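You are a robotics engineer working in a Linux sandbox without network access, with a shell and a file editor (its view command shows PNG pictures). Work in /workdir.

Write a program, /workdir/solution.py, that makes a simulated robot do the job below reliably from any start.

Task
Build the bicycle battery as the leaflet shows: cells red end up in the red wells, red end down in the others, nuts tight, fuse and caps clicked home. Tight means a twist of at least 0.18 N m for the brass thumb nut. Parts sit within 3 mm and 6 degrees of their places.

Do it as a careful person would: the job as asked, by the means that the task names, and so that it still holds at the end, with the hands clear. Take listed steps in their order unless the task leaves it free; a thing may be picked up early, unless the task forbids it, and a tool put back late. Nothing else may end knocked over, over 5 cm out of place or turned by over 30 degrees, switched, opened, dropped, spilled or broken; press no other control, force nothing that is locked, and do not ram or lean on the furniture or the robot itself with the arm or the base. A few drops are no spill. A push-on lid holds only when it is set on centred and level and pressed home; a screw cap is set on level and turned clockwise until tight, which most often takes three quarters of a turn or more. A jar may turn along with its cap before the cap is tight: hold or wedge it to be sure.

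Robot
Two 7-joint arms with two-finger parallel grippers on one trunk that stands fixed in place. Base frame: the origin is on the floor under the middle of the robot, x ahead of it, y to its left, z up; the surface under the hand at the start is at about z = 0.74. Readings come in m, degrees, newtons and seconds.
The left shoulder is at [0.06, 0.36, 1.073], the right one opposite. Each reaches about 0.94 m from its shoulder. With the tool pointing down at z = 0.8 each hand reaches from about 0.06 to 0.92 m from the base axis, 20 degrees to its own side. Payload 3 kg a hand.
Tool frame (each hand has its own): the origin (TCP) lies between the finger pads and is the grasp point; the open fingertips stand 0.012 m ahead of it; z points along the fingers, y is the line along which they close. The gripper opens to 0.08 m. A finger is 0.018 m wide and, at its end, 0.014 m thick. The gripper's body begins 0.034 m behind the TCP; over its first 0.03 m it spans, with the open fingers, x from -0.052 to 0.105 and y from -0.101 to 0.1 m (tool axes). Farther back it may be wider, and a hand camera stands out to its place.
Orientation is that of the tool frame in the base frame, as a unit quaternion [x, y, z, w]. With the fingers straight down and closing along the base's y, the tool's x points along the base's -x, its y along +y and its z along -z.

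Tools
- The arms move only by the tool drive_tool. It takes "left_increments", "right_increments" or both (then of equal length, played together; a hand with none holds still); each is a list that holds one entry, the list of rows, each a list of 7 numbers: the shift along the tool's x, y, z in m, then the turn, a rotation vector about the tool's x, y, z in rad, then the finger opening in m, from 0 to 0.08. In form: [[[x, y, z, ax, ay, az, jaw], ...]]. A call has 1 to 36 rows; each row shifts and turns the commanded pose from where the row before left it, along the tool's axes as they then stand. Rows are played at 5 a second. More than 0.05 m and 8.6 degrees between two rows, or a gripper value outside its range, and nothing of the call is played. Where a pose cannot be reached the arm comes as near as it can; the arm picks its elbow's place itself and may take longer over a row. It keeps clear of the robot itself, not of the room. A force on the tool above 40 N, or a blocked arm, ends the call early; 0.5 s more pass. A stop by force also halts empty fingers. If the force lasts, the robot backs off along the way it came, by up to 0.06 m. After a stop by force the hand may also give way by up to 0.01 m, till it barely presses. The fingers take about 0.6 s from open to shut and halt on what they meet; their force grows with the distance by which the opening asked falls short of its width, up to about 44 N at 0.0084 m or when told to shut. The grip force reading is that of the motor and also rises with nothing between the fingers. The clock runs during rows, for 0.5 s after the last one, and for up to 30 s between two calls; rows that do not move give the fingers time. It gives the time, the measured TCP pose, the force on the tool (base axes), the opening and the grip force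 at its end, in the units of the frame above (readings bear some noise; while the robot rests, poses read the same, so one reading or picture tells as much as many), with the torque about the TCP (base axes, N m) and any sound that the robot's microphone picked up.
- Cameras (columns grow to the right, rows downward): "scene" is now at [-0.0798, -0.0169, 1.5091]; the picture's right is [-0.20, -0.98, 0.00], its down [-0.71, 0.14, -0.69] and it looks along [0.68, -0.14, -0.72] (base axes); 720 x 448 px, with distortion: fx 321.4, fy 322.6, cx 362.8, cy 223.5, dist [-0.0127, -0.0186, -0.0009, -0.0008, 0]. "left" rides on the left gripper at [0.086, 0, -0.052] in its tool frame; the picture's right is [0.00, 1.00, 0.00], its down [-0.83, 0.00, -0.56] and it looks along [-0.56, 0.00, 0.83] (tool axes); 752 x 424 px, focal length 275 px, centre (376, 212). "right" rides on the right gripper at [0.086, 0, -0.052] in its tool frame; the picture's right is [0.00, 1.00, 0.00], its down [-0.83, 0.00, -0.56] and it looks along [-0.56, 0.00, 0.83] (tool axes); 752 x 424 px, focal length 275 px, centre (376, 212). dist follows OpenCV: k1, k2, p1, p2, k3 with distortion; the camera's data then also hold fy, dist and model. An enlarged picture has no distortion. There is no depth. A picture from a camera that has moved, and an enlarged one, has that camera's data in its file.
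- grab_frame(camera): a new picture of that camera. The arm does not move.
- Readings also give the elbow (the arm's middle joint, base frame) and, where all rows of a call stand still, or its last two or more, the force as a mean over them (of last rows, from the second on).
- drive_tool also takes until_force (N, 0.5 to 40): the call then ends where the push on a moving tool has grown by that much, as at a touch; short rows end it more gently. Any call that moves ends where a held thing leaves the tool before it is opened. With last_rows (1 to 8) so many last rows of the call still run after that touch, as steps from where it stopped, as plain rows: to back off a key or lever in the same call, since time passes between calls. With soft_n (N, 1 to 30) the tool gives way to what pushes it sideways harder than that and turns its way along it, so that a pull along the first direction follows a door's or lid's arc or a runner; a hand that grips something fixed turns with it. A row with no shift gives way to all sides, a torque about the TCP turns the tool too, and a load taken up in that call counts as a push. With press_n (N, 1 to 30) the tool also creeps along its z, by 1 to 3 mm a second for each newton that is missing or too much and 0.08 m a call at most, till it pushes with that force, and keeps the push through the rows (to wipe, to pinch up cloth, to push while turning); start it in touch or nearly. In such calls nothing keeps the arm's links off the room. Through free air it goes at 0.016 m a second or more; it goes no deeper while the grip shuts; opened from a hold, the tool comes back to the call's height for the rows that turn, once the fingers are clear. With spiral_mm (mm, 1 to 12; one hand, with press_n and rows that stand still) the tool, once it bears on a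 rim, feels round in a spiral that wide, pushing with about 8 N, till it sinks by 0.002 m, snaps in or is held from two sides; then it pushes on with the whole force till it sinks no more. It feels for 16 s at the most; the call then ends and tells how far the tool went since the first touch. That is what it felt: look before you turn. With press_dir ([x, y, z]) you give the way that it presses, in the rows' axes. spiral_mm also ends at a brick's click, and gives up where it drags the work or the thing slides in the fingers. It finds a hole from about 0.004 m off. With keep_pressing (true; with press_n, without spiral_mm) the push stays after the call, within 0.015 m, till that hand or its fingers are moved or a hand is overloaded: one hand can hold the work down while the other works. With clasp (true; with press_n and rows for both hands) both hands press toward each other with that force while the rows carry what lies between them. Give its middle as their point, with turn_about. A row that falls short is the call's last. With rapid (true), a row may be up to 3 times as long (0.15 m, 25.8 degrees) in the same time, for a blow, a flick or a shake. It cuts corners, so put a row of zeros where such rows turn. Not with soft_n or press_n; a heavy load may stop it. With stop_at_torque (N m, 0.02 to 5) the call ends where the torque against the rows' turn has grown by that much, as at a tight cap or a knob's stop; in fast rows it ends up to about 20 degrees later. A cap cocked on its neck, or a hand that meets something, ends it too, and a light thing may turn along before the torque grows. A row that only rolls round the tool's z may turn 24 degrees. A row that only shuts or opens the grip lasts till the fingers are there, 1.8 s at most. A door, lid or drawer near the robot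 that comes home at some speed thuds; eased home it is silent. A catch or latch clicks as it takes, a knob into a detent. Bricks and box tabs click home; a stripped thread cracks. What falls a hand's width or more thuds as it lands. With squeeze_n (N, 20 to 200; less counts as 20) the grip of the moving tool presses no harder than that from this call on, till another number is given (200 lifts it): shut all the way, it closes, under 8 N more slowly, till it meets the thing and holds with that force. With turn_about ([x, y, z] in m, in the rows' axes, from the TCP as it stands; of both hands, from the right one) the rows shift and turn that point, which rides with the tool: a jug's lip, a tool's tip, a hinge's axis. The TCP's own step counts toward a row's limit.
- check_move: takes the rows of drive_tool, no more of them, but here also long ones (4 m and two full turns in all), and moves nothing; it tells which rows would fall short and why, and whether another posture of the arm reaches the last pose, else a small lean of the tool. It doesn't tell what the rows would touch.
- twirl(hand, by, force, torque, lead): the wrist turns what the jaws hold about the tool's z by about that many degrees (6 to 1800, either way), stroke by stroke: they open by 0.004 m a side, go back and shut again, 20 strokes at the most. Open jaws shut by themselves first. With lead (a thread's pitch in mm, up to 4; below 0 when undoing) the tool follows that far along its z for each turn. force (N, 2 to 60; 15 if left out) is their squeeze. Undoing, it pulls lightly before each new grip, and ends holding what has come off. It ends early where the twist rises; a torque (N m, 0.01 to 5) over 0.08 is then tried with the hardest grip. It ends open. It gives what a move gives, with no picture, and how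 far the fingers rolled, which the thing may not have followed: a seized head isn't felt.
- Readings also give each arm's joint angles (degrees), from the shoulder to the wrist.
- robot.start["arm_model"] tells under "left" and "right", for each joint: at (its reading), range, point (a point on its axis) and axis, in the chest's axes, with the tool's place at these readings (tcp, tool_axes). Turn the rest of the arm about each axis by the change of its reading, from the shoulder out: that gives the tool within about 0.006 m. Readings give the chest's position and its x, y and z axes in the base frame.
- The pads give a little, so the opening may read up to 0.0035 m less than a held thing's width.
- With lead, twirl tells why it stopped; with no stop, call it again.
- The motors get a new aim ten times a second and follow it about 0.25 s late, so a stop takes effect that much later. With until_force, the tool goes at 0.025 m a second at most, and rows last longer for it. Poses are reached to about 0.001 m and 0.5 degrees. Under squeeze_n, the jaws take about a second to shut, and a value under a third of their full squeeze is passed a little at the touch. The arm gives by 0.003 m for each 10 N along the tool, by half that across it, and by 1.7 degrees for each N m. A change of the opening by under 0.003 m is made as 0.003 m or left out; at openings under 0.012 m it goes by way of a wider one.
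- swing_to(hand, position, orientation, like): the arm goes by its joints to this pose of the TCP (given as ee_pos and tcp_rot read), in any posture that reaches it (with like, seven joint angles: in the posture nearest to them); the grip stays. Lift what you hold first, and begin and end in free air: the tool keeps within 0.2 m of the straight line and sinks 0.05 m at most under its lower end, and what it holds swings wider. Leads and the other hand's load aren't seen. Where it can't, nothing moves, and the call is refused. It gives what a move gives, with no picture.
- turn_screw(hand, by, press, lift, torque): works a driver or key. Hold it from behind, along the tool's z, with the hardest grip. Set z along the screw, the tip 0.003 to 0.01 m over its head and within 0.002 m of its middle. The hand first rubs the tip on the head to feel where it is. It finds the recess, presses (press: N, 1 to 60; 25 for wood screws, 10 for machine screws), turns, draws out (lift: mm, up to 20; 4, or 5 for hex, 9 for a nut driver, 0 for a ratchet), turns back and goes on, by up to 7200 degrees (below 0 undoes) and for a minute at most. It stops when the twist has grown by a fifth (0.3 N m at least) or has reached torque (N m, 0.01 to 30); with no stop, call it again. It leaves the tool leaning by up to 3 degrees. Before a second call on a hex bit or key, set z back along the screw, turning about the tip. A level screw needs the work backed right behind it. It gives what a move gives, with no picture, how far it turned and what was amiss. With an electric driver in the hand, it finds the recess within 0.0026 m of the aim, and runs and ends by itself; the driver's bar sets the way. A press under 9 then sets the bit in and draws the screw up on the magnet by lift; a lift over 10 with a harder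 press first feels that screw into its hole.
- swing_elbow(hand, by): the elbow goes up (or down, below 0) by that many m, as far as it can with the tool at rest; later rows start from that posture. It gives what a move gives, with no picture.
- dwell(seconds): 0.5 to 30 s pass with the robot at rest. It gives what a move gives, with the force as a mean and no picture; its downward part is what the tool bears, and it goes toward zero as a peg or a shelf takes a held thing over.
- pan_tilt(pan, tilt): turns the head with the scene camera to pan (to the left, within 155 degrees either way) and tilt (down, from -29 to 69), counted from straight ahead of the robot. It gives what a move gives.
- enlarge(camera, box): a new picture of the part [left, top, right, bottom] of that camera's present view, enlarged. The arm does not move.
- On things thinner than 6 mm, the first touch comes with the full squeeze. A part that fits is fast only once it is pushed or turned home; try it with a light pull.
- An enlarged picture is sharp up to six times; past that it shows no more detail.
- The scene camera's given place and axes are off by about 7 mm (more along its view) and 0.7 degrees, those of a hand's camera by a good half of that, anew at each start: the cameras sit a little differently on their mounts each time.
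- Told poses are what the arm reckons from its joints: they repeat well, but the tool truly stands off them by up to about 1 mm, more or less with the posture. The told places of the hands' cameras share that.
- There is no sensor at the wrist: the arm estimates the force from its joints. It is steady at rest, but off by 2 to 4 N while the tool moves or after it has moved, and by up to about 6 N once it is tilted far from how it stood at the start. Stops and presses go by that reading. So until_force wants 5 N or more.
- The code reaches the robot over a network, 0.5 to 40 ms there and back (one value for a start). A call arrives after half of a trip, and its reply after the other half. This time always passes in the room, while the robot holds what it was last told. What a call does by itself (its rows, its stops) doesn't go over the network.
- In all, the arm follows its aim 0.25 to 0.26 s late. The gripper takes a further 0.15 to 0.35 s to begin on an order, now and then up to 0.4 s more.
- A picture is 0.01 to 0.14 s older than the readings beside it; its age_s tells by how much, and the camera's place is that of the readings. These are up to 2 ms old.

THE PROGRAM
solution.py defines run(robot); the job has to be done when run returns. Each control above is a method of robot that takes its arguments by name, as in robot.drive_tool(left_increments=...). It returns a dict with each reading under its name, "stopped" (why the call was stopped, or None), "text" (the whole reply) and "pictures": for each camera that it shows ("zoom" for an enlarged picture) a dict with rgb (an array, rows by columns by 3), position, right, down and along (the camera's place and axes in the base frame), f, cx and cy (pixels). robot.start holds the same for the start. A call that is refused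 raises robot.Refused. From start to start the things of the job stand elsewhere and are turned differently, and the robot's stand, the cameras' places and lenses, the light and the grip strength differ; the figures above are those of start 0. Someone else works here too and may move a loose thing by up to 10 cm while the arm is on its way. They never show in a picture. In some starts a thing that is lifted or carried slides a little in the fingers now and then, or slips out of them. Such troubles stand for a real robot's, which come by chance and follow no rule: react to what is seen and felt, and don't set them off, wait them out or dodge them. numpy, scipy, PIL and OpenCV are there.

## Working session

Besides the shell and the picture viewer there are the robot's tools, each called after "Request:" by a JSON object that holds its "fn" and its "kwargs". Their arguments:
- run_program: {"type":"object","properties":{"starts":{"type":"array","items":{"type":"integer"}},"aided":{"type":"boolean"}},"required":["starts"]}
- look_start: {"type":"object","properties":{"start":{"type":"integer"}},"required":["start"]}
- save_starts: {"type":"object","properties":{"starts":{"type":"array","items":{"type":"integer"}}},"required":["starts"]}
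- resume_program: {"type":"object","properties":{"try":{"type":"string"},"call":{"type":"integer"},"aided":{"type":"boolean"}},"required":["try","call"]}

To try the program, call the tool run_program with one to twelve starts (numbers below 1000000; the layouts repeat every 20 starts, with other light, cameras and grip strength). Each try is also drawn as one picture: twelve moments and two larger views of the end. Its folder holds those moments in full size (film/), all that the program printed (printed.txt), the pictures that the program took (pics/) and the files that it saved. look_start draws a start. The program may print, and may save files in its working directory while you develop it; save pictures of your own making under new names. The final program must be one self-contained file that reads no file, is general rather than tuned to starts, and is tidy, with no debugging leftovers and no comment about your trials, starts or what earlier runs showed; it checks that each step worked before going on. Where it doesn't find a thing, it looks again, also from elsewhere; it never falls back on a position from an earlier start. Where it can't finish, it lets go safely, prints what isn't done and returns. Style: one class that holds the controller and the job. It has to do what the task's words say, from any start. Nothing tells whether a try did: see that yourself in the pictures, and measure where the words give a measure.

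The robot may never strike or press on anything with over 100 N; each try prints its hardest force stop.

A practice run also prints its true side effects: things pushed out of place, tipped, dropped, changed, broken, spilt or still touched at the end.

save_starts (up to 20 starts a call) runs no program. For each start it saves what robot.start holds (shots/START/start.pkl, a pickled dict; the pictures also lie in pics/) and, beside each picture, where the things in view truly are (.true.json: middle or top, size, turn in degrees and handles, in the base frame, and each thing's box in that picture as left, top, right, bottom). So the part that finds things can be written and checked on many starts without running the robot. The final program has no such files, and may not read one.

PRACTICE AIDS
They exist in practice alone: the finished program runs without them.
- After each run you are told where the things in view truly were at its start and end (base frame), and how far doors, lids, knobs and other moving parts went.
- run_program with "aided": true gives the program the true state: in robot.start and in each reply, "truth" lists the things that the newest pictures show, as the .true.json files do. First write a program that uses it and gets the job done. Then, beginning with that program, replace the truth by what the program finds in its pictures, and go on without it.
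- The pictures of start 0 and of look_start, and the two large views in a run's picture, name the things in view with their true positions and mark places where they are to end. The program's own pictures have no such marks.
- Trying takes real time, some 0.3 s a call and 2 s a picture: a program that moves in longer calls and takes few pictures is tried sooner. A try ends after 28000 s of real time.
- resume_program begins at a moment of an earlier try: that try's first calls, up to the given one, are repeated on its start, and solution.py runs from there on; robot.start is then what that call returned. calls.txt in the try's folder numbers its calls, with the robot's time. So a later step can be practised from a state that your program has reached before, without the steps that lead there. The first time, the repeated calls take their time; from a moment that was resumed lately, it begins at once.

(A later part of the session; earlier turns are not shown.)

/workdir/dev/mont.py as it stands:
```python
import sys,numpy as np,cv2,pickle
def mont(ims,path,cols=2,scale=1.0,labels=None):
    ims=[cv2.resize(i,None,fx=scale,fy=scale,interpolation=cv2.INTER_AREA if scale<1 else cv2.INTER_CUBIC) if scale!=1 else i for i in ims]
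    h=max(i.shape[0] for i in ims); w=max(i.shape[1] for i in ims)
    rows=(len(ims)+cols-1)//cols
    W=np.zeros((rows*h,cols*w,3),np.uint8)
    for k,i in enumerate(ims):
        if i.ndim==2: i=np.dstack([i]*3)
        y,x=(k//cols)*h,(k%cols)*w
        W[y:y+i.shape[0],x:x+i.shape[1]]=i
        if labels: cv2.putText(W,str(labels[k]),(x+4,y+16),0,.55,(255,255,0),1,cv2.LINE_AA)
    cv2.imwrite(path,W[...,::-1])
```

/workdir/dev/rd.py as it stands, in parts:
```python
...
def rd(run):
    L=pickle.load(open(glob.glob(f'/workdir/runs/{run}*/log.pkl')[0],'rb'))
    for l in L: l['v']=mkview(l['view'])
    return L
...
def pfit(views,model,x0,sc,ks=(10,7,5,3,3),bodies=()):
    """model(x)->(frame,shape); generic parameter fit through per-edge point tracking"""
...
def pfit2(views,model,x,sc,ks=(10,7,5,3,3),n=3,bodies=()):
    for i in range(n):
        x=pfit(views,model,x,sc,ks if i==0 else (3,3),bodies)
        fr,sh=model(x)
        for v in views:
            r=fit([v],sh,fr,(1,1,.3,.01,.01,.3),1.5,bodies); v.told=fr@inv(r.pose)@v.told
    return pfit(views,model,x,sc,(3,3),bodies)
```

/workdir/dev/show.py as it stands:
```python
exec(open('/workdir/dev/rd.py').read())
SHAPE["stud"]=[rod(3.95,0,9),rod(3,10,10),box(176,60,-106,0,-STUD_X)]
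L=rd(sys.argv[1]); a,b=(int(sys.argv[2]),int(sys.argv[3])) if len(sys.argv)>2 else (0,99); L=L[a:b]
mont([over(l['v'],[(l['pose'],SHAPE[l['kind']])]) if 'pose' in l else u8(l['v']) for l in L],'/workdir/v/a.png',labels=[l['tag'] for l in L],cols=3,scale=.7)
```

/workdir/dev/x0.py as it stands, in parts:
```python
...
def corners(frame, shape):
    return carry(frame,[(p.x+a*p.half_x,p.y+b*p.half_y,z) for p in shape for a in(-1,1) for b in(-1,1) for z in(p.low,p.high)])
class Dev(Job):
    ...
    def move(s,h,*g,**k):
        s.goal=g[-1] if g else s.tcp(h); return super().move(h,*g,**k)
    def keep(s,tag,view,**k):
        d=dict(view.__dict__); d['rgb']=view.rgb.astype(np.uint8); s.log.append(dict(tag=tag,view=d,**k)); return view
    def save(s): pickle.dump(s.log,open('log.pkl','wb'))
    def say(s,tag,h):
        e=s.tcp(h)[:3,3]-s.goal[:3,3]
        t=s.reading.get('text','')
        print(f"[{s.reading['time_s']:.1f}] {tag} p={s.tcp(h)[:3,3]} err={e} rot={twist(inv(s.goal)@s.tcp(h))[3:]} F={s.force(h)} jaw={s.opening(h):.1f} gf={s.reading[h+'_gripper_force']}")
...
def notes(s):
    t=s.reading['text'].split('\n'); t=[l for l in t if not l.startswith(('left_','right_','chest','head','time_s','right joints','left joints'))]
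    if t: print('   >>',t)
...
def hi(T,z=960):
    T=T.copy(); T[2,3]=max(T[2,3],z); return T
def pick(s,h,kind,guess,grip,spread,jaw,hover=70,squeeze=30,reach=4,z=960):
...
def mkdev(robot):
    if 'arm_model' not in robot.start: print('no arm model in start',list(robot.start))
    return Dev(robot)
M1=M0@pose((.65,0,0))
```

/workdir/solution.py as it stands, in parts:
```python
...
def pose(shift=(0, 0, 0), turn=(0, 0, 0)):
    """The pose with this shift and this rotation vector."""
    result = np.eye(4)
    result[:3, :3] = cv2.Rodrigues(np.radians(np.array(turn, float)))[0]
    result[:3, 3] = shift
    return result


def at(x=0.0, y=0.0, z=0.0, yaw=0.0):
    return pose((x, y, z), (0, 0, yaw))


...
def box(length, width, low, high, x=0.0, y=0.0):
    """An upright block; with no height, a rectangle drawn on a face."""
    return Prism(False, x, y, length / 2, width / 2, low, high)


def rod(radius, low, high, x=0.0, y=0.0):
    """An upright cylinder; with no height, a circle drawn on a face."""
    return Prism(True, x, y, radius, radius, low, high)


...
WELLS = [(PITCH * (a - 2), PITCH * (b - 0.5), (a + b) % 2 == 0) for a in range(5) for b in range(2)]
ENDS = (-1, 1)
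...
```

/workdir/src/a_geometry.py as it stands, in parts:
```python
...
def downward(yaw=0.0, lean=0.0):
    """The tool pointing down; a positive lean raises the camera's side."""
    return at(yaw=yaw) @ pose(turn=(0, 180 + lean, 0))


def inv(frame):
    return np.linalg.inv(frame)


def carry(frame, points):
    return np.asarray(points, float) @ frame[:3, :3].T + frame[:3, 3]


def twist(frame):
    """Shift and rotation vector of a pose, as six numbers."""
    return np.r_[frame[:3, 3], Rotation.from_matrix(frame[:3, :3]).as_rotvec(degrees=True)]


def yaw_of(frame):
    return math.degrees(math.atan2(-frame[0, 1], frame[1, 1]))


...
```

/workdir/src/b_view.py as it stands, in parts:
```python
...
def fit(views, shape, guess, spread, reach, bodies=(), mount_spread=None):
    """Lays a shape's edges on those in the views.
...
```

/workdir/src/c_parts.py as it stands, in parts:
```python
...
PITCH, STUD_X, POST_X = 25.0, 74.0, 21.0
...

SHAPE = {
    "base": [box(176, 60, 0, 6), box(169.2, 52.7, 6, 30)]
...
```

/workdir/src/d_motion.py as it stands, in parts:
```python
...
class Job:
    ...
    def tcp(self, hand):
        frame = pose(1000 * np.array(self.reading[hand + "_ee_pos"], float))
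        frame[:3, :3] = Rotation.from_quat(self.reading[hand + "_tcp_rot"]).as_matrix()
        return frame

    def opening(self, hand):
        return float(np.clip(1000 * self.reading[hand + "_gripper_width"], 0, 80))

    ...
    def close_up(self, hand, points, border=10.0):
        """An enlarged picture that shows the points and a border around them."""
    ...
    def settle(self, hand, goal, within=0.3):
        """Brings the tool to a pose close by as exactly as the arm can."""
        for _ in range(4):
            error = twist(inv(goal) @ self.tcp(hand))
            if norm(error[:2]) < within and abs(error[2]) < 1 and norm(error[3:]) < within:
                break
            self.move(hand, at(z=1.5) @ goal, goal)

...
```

View /workdir/v/a.png

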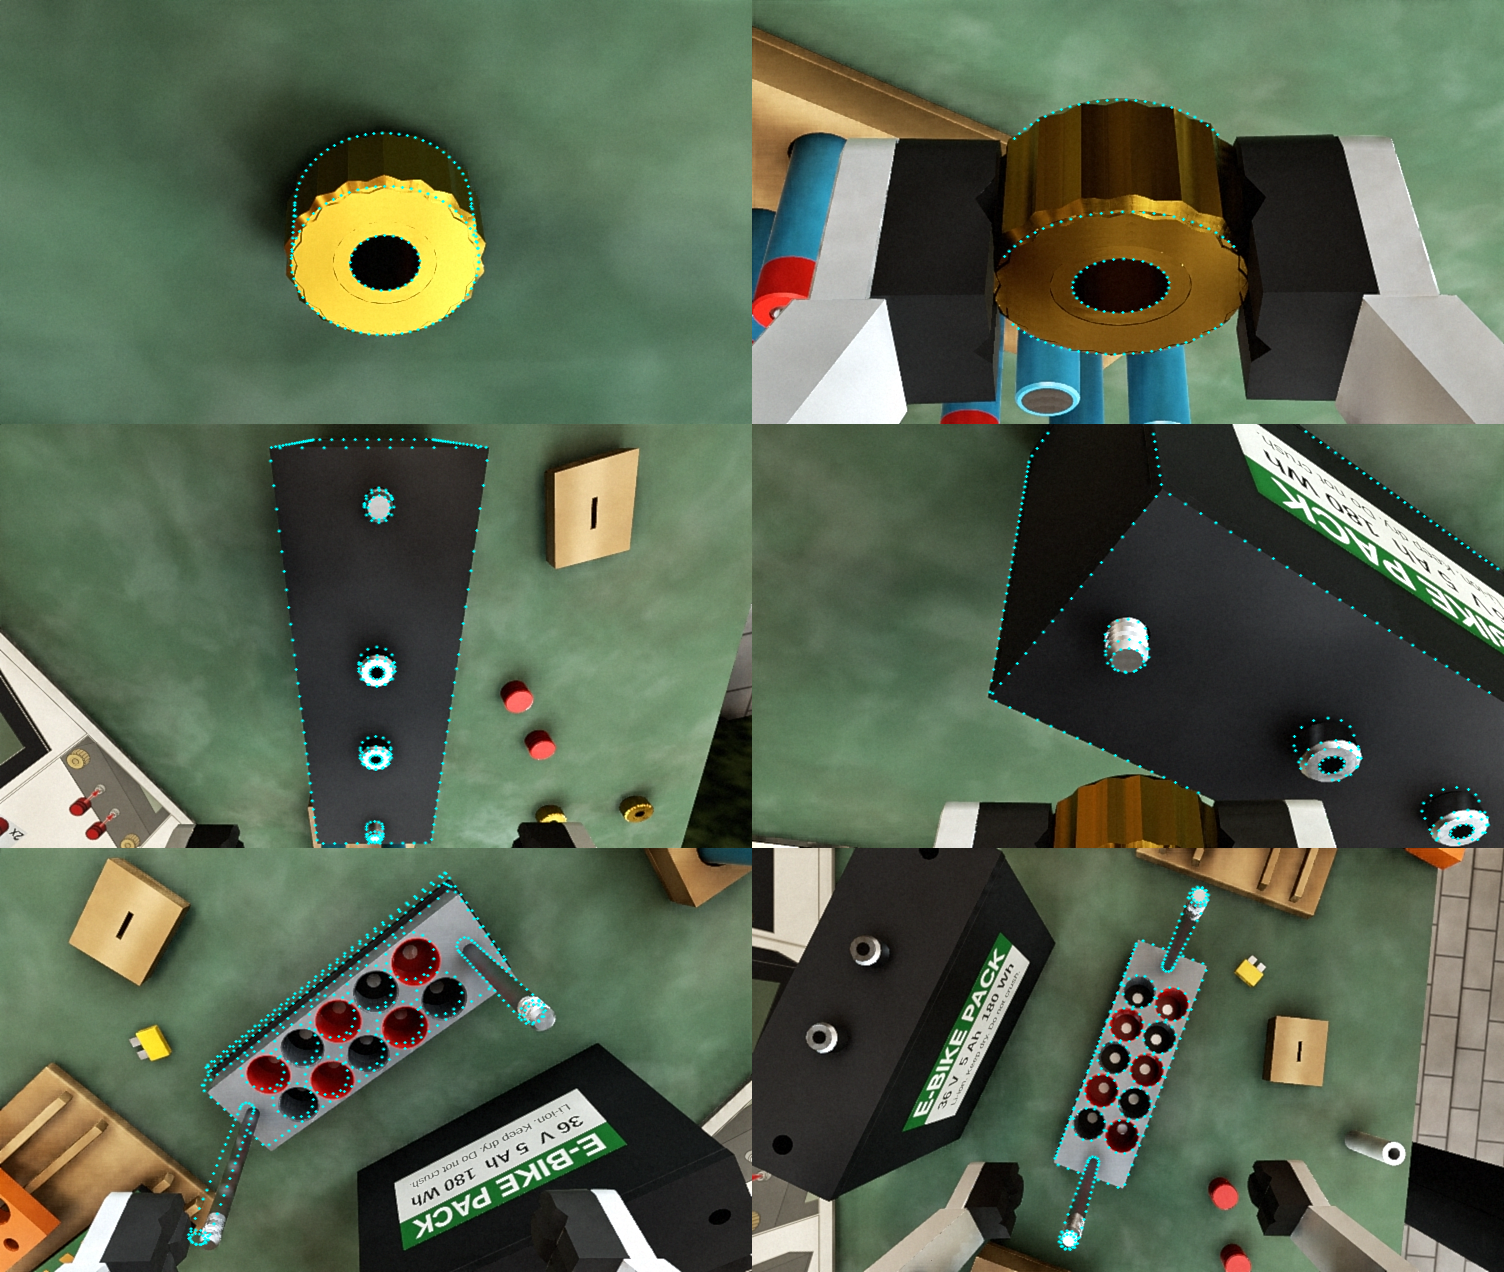

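```bash
cd /workdir; python3 - <<'E'
exec(open('/workdir/dev/rd.py').read())
import solution
L=rd('014'); V=[l['v'] for l in L]; out=[]
def cov(x): return at(x[0],x[1],x[3],x[2]),[box(176,x[4],0,x[5])]+[rod(x[6],x[5],x[7],e*x[8]) for e in ENDS]+[rod(r,114,114,e*x[8]) for e in ENDS for r in x[9:11]]+[rod(x[11],x[5],x[5],e*x[12]) for e in ENDS]
x=pfit([V[0]],cov,[770,-215.3,70,740,60,106.5,6.5,113,21,5.5,2.7,4.4,74],[2,2,1]+[1]*10,ks=(5,3,3))
def cov(x): return at(x[0],x[1],x[3],x[2]),[box(176,x[4],0,x[5])]+[rod(x[6],x[5],x[7],e*x[8]) for e in ENDS]+[rod(r,114,114,e*x[8]) for e in ENDS for r in x[9:11]]
x=pfit2([V[5],V[8]],cov,[637.7,-199,-105.5,748,60,106.5,6.5,113,21,5.5,2.7],[2,2,1]+[1]*8,ks=(6,5,3,3))
L=rd('010'); V=[l['v'] for l in L]
for v in V: v.mount=solution.M0
def base(x): return at(x[0],x[1],740,x[2]),[box(x[3],x[4],0,x[5]),box(x[6],x[7],x[5],x[8])]+[rod(x[9],x[8],x[10],e*x[11]) for e in ENDS]+[rod(x[12],x[13],x[13],e*x[11]) for e in ENDS]+[rod(x[14] if red else x[15],x[8],x[8],a,b) for a,b,red in WELLS]
x=pfit2(V[:6],base,[638,-198.5,-105.2,176,60,8,169.2,52.7,30,3.95,121,74,3,122,12,11.6],[2]*16,ks=(4,3,3),bodies=[])
L=rd('012'); V=[l['v'] for l in L]
for i,l in enumerate(L): print(i,l['tag'],end='; ')
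p=L[10]['pose']
def hol(x): return p@pose(x[:3],x[3:6]),[box(x[6],x[7],0,12)]+[rod(x[8],12,12,e*x[9]) for e in ENDS]+[rod(x[10],12,12,a,b) for a,b,_ in WELLS]
x=pfit([V[10]],hol,[0]*6+[169,52.6,5.1,74,11.6],[2]*11,ks=(4,3,3))
p=L[9]['pose']; x=pfit([V[9]],hol,[0]*6+[169,52.6,5.1,74,11.6],[2]*11,ks=(4,3,3))
def brd(x): return p@pose(x[:3],x[3:6]),[box(x[6],x[7],0,8),box(x[8],x[9],8,x[10]),box(x[11],x[12],x[10],x[10])]+[rod(x[13],8,8,e*74) for e in ENDS]+[box(x[14],x[15],x[17],x[17],25*k,e*x[16]) for k in range(-2,3) for e in ENDS]
for i in (14,15):
    p=L[i]['pose']; x=pfit([V[i]],brd,[0]*6+[166,48,24,10,16,16.1,3.4,4.4,10.2,7.2,16.5,8],[2]*18,ks=(4,3,3))
E
```

```text
n 236 med 0.24 [ 769.89 -215.2    69.91  740.33   59.56  106.9     6.33  112.39   21.03    5.68    2.48    4.37   73.99]
n 441 med 0.44 [ 637.77 -199.08 -105.74  748.76   59.16  107.16    6.37  112.91   20.87    5.48    2.69]
n 441 med 0.33 [ 637.8  -199.05 -105.74  748.63   59.26  107.28    6.35  112.89   20.98    5.61    2.6 ]
n 442 med 0.32 [ 637.82 -199.04 -105.74  748.61   59.32  107.27    6.35  112.88   20.97    5.61    2.59]
n 439 med 0.32 [ 637.83 -199.03 -105.73  748.61   59.35  107.24    6.36  112.86   20.97    5.61    2.59]
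n 3098 med 0.39 [ 638.07 -198.5  -105.26  175.78   59.02    7.82  169.27   52.7    30.01    3.93  120.62   74.07    3.06  121.99   11.8    11.42]
n 3105 med 0.3 [ 638.07 -198.5  -105.26  175.65   58.72    7.78  169.29   52.71   29.98    3.93  120.56   74.08    3.06  121.97   11.78   11.44]
n 3102 med 0.3 [ 638.07 -198.49 -105.25  175.76   58.58    7.71  169.3    52.7    29.95    3.93  120.53   74.09    3.06  121.94   11.78   11.44]
n 3088 med 0.3 [ 638.08 -198.49 -105.25  176.2    58.03    7.33  169.31   52.68   29.92    3.93  120.5    74.09    3.06  121.92   11.79   11.44]
0 hover spacer; 1 held spacer; 2 peek; 3 above; 4 hover spacer; 5 held spacer; 6 peek; 7 above; 8 wide; 9 hover holder; 10 held holder; 11 peek; 12 above; 13 after; 14 hover board; 15 held board; 16 peek; 17 above; 18 after; n 312 med 0.18 [  0.19  -0.01  -0.17   0.27  -0.06   0.02 169.39  52.64   5.3   74.09  11.8 ]
n 337 med 0.44 [  0.5    0.05  -1.48  -0.71  -0.19  -0.02 170.4   53.15   4.86  74.9   11.37]
n 303 med 0.14 [  0.13   0.02  -0.47   0.04  -0.17  -0.   166.09  48.21  23.91   9.95  16.08  16.25   3.52   4.36  10.48   7.45  16.5    8.38]
n 278 med 0.14 [ -0.02   0.01  -0.12   0.03   0.02   0.01 165.98  48.03  23.89   9.95  15.85  15.86   3.28   4.53  10.29   7.4   16.47   8.25]
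```

```bash
cd /workdir; python3 - <<'E'
s=open('src/c_parts.py').read()
a=s.index('SHAPE = {')
s=s[:a]+'''STUDS = [p for e in ENDS for p in (rod(3.95, 30, 120.8, e * STUD_X), rod(3.05, 122, 122, e * STUD_X))]
SHAPE = {
    "base": [box(176, 59, 0, 7.8), box(169.3, 52.7, 7.8, 30), *STUDS]
            + [rod(11.8 if red else 11.45, 30, 30, x, y) for x, y, red in WELLS],
    "cell": [rod(10.5, 0.8, 69.2), rod(9.7, 70, 70), rod(8.45, 70, 70)],
    "spacer": [rod(8, 0, 36), rod(4.5, 36, 36)],
    "holder": [box(169.3, 52.6, 0, 12)] + [rod(5.2, 12, 12, e * STUD_X) for e in ENDS]
              + [rod(11.7, 12, 12, x, y) for x, y, _ in WELLS],
    "board": [box(166, 48, 0, 8), box(24, 10, 8, 16), box(16, 3.3, 16, 16)]
             + [rod(4.5, 8, 8, e * STUD_X) for e in ENDS]
             + [box(10.3, 7.4, 8.2, 8.2, PITCH * k, e * 16.5) for k in range(-2, 3) for e in ENDS],
    "cover": [box(176, 59.6, 0, 107)] + [rod(4.4, 107, 107, e * STUD_X) for e in ENDS]
             + [rod(r, low, high, e * POST_X) for e in ENDS
                for r, low, high in ((6.35, 107, 113), (5.6, 114, 114), (2.6, 114, 114))],
    "nut": [rod(11.7, 0, 11.8), rod(4.3, 12, 12)],
    "cap": [rod(9.8, 0, 13.2), rod(9, 14, 14)],
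    "fuse": [box(18.9, 5.2, 6.6, 19)] + [box(5.4, 0.8, 0, 6.6, e * 4.6) for e in ENDS],
}


'''
open('src/c_parts.py','w').write(s)
E
cat > dev/x6.py <<'E'
def run(robot):
    s=mkdev(robot); h='right'; s.mount[h]=M1; base=at(637.8,-199,740,-105.5); s.jaw[h]=0
    held=inv(at(z=12.85)@downward(20))
    s.move(h,at(z=35)@s.tcp(h),step=10)
    v=s.keep('held',s.close_up(h,corners(s.tcp(h)@held,SHAPE['nut']),6),kind='nut')
    r=fit([v],SHAPE['nut'],v.tcp@held,(1.5,1.5,.2,.3,.3,.01),3); held=inv(v.tcp)@r.pose; print('held',twist(held),r[1:]); s.log[-1]['pose']=r.pose
    N=base@at(STUD_X,0,115)
    v=s.keep('peek',s.close_up(h,corners(N,SHAPE['nut']),25),kind='cover'); sh=[p._replace(low=p.low+8,high=p.high+8) for p in SHAPE['cover']]+STUDS
    r=fit([v],sh,base,(2,2,.5,.1,.1,.5),3,bodies=[(v.tcp@held,SHAPE['nut'])]); print('  base',twist(inv(base)@r.pose),r[1:]); s.log[-1]['pose']=r.pose@at(z=8); base=r.pose
    N=at(*carry(base,(STUD_X,0,115)),0); G=N@inv(held)
    s.move(h,at(z=11)@G,step=10); s.settle(h,at(z=10)@G); s.say('above',h); s.keep('above',s.close_up(h,corners(N,SHAPE['nut']),15))
    ok=s.move(h,at(z=0)@G,step=1,until_force=6); s.say('touch',h); notes(s); s.keep('touch',s.close_up(h,corners(N,SHAPE['nut']),15))
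    print(s.reading['right_joint angles'])
    for i in range(3):
        t=time.time()
        s.reading.update(robot.twirl(hand=h,by=1080,force=15,torque=.25,lead=1.25)); s.say('twirl',h); notes(s); print(yaw_of(s.tcp(h)),s.reading['right_joint angles'],time.time()-t,[k for k in s.reading if not k.startswith(('left','right'))])
        s.keep('twirl',s.close_up(h,corners(N,SHAPE['nut']),25))
        if 'twist' in s.reading['text']: break
    s.jaw[h]=s.opening(h)
    s.move(h,at(z=60)@s.tcp(h),jaw=40)
    v=s.keep('after',s.close_up(h,corners(N,SHAPE['nut']),25),kind='nut')
    r=fit([v],sh,base,(3,3,.5,.1,.1,3),4,bodies=[(N,SHAPE['nut'])]); print('  base',twist(inv(base)@r.pose),r[1:]); base=r.pose
    N=at(*carry(base,(STUD_X,0,115)),0)
    r=fit([v],SHAPE['nut'],N,(.2,.2,4,.1,.1,.01),4); print('  nut',twist(inv(N)@r.pose),r[1:]); s.log[-1]['pose']=r.pose
    # cap
    held=pick(s,h,'cap',at(554.9,-104,740),at(z=14)@downward(75-90),(4,4,.3,.1,.1,.01),36,reach=5,z=930); print('held',twist(held))
    N=at(*carry(base,(-POST_X,0,115)),0); G=N@inv(held)
    s.move(h,hi(G,930),at(z=45)@G); s.say('peek',h)
    v=s.keep('peek',s.close_up(h,corners(N,SHAPE['nut']),25),kind='cover')
    r=fit([v],sh,base,(2,2,.5,.1,.1,.5),3,bodies=[(v.tcp@held,SHAPE['cap'])]); print('  base',twist(inv(base)@r.pose),r[1:]); s.log[-1]['pose']=r.pose@at(z=8); base=r.pose
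    N=at(*carry(base,(-POST_X,0,115)),0); G=N@inv(held)
    s.move(h,at(z=11)@G,step=10); s.settle(h,at(z=10)@G); s.say('above',h); s.keep('above',s.close_up(h,corners(N,SHAPE['nut']),15))
    for f in (6,12,20,30):
        ok=s.move(h,at(z=-12)@G,step=1,until_force=f); s.goal=G; s.say('press %d'%f,h); notes(s); s.keep('press',s.close_up(h,corners(N,SHAPE['nut']),15))
        if 'heard' in s.reading['text']: break
    s.move(h,jaw=36,rest=2); s.move(h,at(z=60)@G)
    v=s.keep('after',s.close_up(h,corners(N,SHAPE['nut']),25),kind='cap')
    r=fit([v],SHAPE['cap'],N,(.2,.2,4,.1,.1,.01),4); print('  cap',twist(inv(N)@r.pose),r[1:]); s.log[-1]['pose']=r.pose
    s.save()
E
./mk dev/x0.py dev/x6.py
```

```text
(no output)
```

Request:
{"fn": "resume_program", "kwargs": {"try": "014_start0", "call": 180}}

```text
start 0: the program ran to its end; ended at 491 s after 44 calls; force stops 0; side effects: none; picture: runs/015_start0/film.png
truly, at the start (base frame, m): battery base middle [0.638, -0.197, 0.801], turned -105.0 degrees; lithium cell middle [0.685, 0.04, 0.78], turned -105.0 degrees; lithium cell middle [0.721, 0.173, 0.78], turned -105.0 degrees; lithium cell middle [0.746, 0.071, 0.78], turned -105.0 degrees; lithium cell middle [0.709, 0.129, 0.78], turned -105.0 degrees; lithium cell middle [0.734, 0.027, 0.78], turned -105.0 degrees; lithium cell middle [0.769, 0.16, 0.78], turned -105.0 degrees; lithium cell middle [0.697, 0.084, 0.78], turned -105.0 degrees; lithium cell middle [0.722, -0.017, 0.78], turned -105.0 degrees; lithium cell middle [0.757, 0.116, 0.78], turned -105.0 degrees; lithium cell middle [0.673, -0.004, 0.78], turned -105.0 degrees; cell holder middle [0.473, -0.425, 0.759], turned -13.0 degrees; contact board middle [0.593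, -0.453, 0.765], turned -104.0 degrees; battery cover middle [0.766, -0.216, 0.797], turned 70.0 degrees; spacer tube middle [0.599, 0.143, 0.758], turned -121.0 degrees; spacer tube middle [0.449, -0.153, 0.758], turned -1.0 degrees
truly, at the end (base frame, m): battery base middle [0.618, -0.348, 0.801], turned 76.0 degrees; lithium cell middle [0.685, 0.04, 0.78], turned -105.0 degrees; lithium cell middle [0.721, 0.173, 0.78], turned -105.0 degrees; lithium cell middle [0.746, 0.071, 0.78], turned -105.0 degrees; lithium cell middle [0.709, 0.129, 0.78], turned -105.0 degrees; lithium cell middle [0.734, 0.027, 0.78], turned -105.0 degrees; lithium cell middle [0.769, 0.16, 0.78], turned -105.0 degrees; lithium cell middle [0.697, 0.084, 0.78], turned -105.0 degrees; lithium cell middle [0.722, -0.017, 0.78], turned -105.0 degrees; lithium cell middle [0.757, 0.116, 0.78], turned -105.0 degrees; lithium cell middle [0.673, -0.004, 0.78], turned -105.0 degrees; cell holder middle [0.618, -0.348, 0.812], turned -104.0 degrees; contact board middle [0.618, -0.348, 0.826], turned 76.0 degrees; battery cover middle [0.618, -0.347, 0.805], turned -104.0 degrees; spacer tube middle [0.6, -0.419, 0.788], turned 46.0 degrees; brass thumb nut middle [0.636, -0.276, 0.861], turned 33.0 degrees
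: 6']
-132.20279446024585 [55.8, 27.2, -46.9, 125.3, 32.0, 39.6, 118.9] 172.3800413608551 ['stopped', 'text', 'time_s', 'chest position', 'chest axes', 'head pan, tilt', '2.85 times; it has an f, cx and cy of its own', 'pictures', 'arm_model', 'stopped in row 9 (right hand)', 'fingers rolled', 'strokes']
[462.6] twirl p=[ 607.7 -280.3  870.2] err=[-6.17 -8.95  2.5 ] rot=[ -0.13  -0.36 -28.67] F=[-0.1 -1.1  0.1] jaw=0.0 gf=0.0
   >> ['fingers rolled: 415.0', 'strokes: 6', 'stopped: the grip shut on nothing']
48.66960179682575 [17.8, 18.8, -9.4, 127.0, 6.0, 34.1, -44.7] 146.78044176101685 ['stopped', 'text', 'time_s', 'chest position', 'chest axes', 'head pan, tilt', '2.85 times; it has an f, cx and cy of its own', 'pictures', 'arm_model', 'stopped in row 9 (right hand)', 'fingers rolled', 'strokes']
  base [-1.56  0.51  0.08  0.   -0.01  0.47] (0.052132701421800945, 211)
  nut [ 0.03 -0.03 -2.74 -0.    0.   -0.  ] (0.09473684210526316, 95)
[467.4] hover cap p=[ 555.5 -104.   823.3] err=[ 0.6  0.  -0.7] rot=[0.24 0.08 0.06] F=[-0.6 -0.7  0.4] jaw=36.0 gf=0.1
  fit [ 0.65  0.72  0.18  0.01 -0.02  0.  ] (0.9520958083832335, 167)
[470.2] down p=[ 554.8 -102.7  753.6] err=[-0.74  0.58 -0.58] rot=[ 0.24 -0.01  0.06] F=[-0.8 -0.4  0.1] jaw=36.0 gf=0.1
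[472.2] shut p=[ 554.8 -102.7  753.6] err=[0. 0. 0.] rot=[-0.   -0.   -0.47] F=[-0.4 -0.5  0.1] jaw=18.7 gf=26.4
[475.0] lifted p=[ 554.9 -104.2  929.8] err=[-0.64 -0.92 -0.2 ] rot=[-0.02 -0.21  0.06] F=[-0.6 -0.3 -0.4] jaw=18.7 gf=26.9
  slip [ 0.05  0.29 -0.15 -0.07  0.17 -0.  ] (0.8272727272727273, 110)
held [  -0.84   -0.02   13.58  -22.84 -178.4     0.24]
[476.5] peek p=[ 642.5 -177.   913. ] err=[ 0.08 -0.27 -0.4 ] rot=[-0.26  0.06  0.34] F=[-0.1 -0.2  0.7] jaw=18.7 gf=26.2
  base [-0.94 -0.69 -0.03  0.    0.   -0.16] (0.008032128514056224, 249)
[480.3] above p=[ 642.1 -175.5  878.2] err=[ 0.05  0.16 -0.18] rot=[-0.03  0.04  0.23] F=[ 0.3 -0.7  0.5] jaw=18.7 gf=26.3
[485.5] press 6 p=[ 642.1 -175.4  856.8] err=[  0.05   0.26 -11.58] rot=[-0.03  0.04  0.23] F=[-0.5 -0.3  0.9] jaw=18.7 gf=26.4
[486.4] press 12 p=[ 641.9 -176.3  855.5] err=[ -0.15  -0.64 -12.88] rot=[-0.03  0.03 -0.23] F=[0.  0.  1.2] jaw=18.7 gf=26.3
[487.5] press 20 p=[ 642.  -175.1  856.8] err=[ -0.05   0.56 -11.58] rot=[-0.03  0.03 -0.23] F=[ 0.4 -0.4  0.5] jaw=18.7 gf=26.2
[488.5] press 30 p=[ 641.9 -176.3  856.5] err=[ -0.15  -0.64 -11.88] rot=[-0.03  0.04  0.23] F=[ 0.5 -0.6  0.3] jaw=18.7 gf=26.9
  cap [ 0.  0.  0.  0. -0.  0.] (0.0, 112)
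```

```bash
cd /workdir; cut -c1-400 runs/015_start0/printed.txt | head -30; python3 dev/show.py 015; tail -1 runs/015_start0/calls.txt
```

```text
held [  -3.32    0.29   12.98   31.22 -177.05   -0.16] (0.6126126126126126, 111)
  base [-0.11 -0.96 -0.26  0.02  0.01 -0.11] (0.21153846153846154, 260)
[272.5] above p=[ 613.6 -271.7  878.1] err=[-0.27 -0.35  0.4 ] rot=[-0.08 -0.26 -0.04] F=[-0.4  0.2  0.7] jaw=22.8 gf=28.0
[274.9] touch p=[ 613.5 -271.8  874.2] err=[-0.37 -0.45  6.5 ] rot=[-0.08 -0.26 -0.04] F=[ 0.  -0.5  1.1] jaw=22.8 gf=28.4
   >> ["stopped in row 9 (right hand): the force on the tool changed by as much as was asked; the commanded pose now lies on the row's line, as far along as the tool got"]
[13.9, 19.0, -4.8, 125.5, 3.2, 35.2, -13.3]
[338.9] twirl p=[ 609.5 -276.   875.3] err=[-4.37 -4.65  7.6 ] rot=[ -0.38  -0.45 151.33] F=[-0.3 -1.   0.2] jaw=35.8 gf=0.0
   >> ['fingers rolled: 1050.0', 'strokes: 7']
-131.33191223778854 [56.2, 27.0, -47.2, 125.0, 31.3, 39.7, 118.7] 164.9478418827057 ['stopped', 'text', 'time_s', 'chest position', 'chest axes', 'head pan, tilt', '2.85 times; it has an f, cx and cy of its own', 'pictures', 'arm_model', 'stopped in row 9 (right hand)', 'fingers rolled', 'strokes']
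[401.5] twirl p=[ 607.3 -276.9  871.7] err=[-6.57 -5.55  4.  ] rot=[ -0.19   0.22 152.2 ] F=[-0.5 -1.   0.3] jaw=35.8 gf=0.0
   >> ['fingers rolled: 900.0', 'strokes: 6']
-132.20279446024585 [55.8, 27.2, -46.9, 125.3, 32.0, 39.6, 118.9] 172.3800413608551 ['stopped', 'text', 'time_s', 'chest position', 'chest axes', 'head pan, tilt', '2.85 times; it has an f, cx and cy of its own', 'pictures', 'arm_model', 'stopped in row 9 (right hand)', 'fingers rolled', 'strokes']
[462.6] twirl p=[ 607.7 -280.3  870.2] err=[-6.17 -8.95  2.5 ] rot=[ -0.13  -0.36 -28.67] F=[-0.1 -1.1  0.1] jaw=0.0 gf=0.0
   >> ['fingers rolled: 415.0', 'strokes: 6', 'stopped: the grip shut on nothing']
48.66960179682575 [17.8, 18.8, -9.4, 127.0, 6.0, 34.1, -44.7] 146.78044176101685 ['stopped', 'text', 'time_s', 'chest position', 'chest axes', 'head pan, tilt', '2.85 times; it has an f, cx and cy of its own', 'pictures', 'arm_model', 'stopped in row 9 (right hand)', 'fingers rolled', 'strokes']
  base [-1.56  0.51  0.08  0.   -0.01  0.47] (0.052132701421800945, 211)
  nut [ 0.03 -0.03 -2.74 -0.    0.   -0.  ] (0.09473684210526316, 95)
[467.4] hover cap p=[ 555.5 -104.   823.3] err=[ 0.6  0.  -0.7] rot=[0.24 0.08 0.06] F=[-0.6 -0.7  0.4] jaw=36.0 gf=0.1
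  fit [ 0.65  0.72  0.18  0.01 -0.02  0.  ] (0.9520958083832335, 167)
[470.2] down p=[ 554.8 -102.7  753.6] err=[-0.74  0.58 -0.58] rot=[ 0.24 -0.01  0.06] F=[-0.8 -0.4  0.1] jaw=36.0 gf=0.1
[472.2] shut p=[ 554.8 -102.7  753.6] err=[0. 0. 0.] rot=[-0.   -0.   -0.47] F=[-0.4 -0.5  0.1] jaw=18.7 gf=26.4
[475.0] lifted p=[ 554.9 -104.2  929.8] err=[-0.64 -0.92 -0.2 ] rot=[-0.02 -0.21  0.06] F=[-0.6 -0.3 -0.4] jaw=18.7 gf=26.9
  slip [ 0.05  0.29 -0.15 -0.07  0.17 -0.  ] (0.8272727272727273, 110)
held [  -0.84   -0.02   13.58  -22.84 -178.4     0.24]
[476.5] peek p=[ 642.5 -177.   913. ] err=[ 0.08 -0.27 -0.4 ] rot=[-0.26  0.06  0.34] F=[-0.1 -0.2  0.7] jaw=18.7 gf=26.2
  base [-0.94 -0.69 -0.03  0.    0.   -0.16] (0.008032128514056224, 249)
[480.3] above p=[ 642.1 -175.5  878.2] err=[ 0.05  0.16 -0.18] rot=[-0.03  0.04  0.23] F=[ 0.3 -0.7  0.5] jaw=18.7 gf=26.3
[485.5] press 6 p=[ 642.1 -175.4  856.8] err=[  0.05   0.26 -11.58] rot=[-0.03  0.04  0.23] F=[-0.5 -0.3  0.9] jaw=18.7 gf=26.4
[486.4] press 12 p=[ 641.9 -176.3  855.5] err=[ -0.15  -0.64 -12.88] rot=[-0.03  0.03 -0.23] F=[0.  0.  1.2] jaw=18.7 gf=26.3
[487.5] press 20 p=[ 642.  -175.1  856.8] err=[ -0.05   0.56 -11.58] rot=[-0.03  0.03 -0.23] F=[ 0.4 -0.4  0.5] jaw=18.7 gf=26.2
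224 490.9 s enlarge
```

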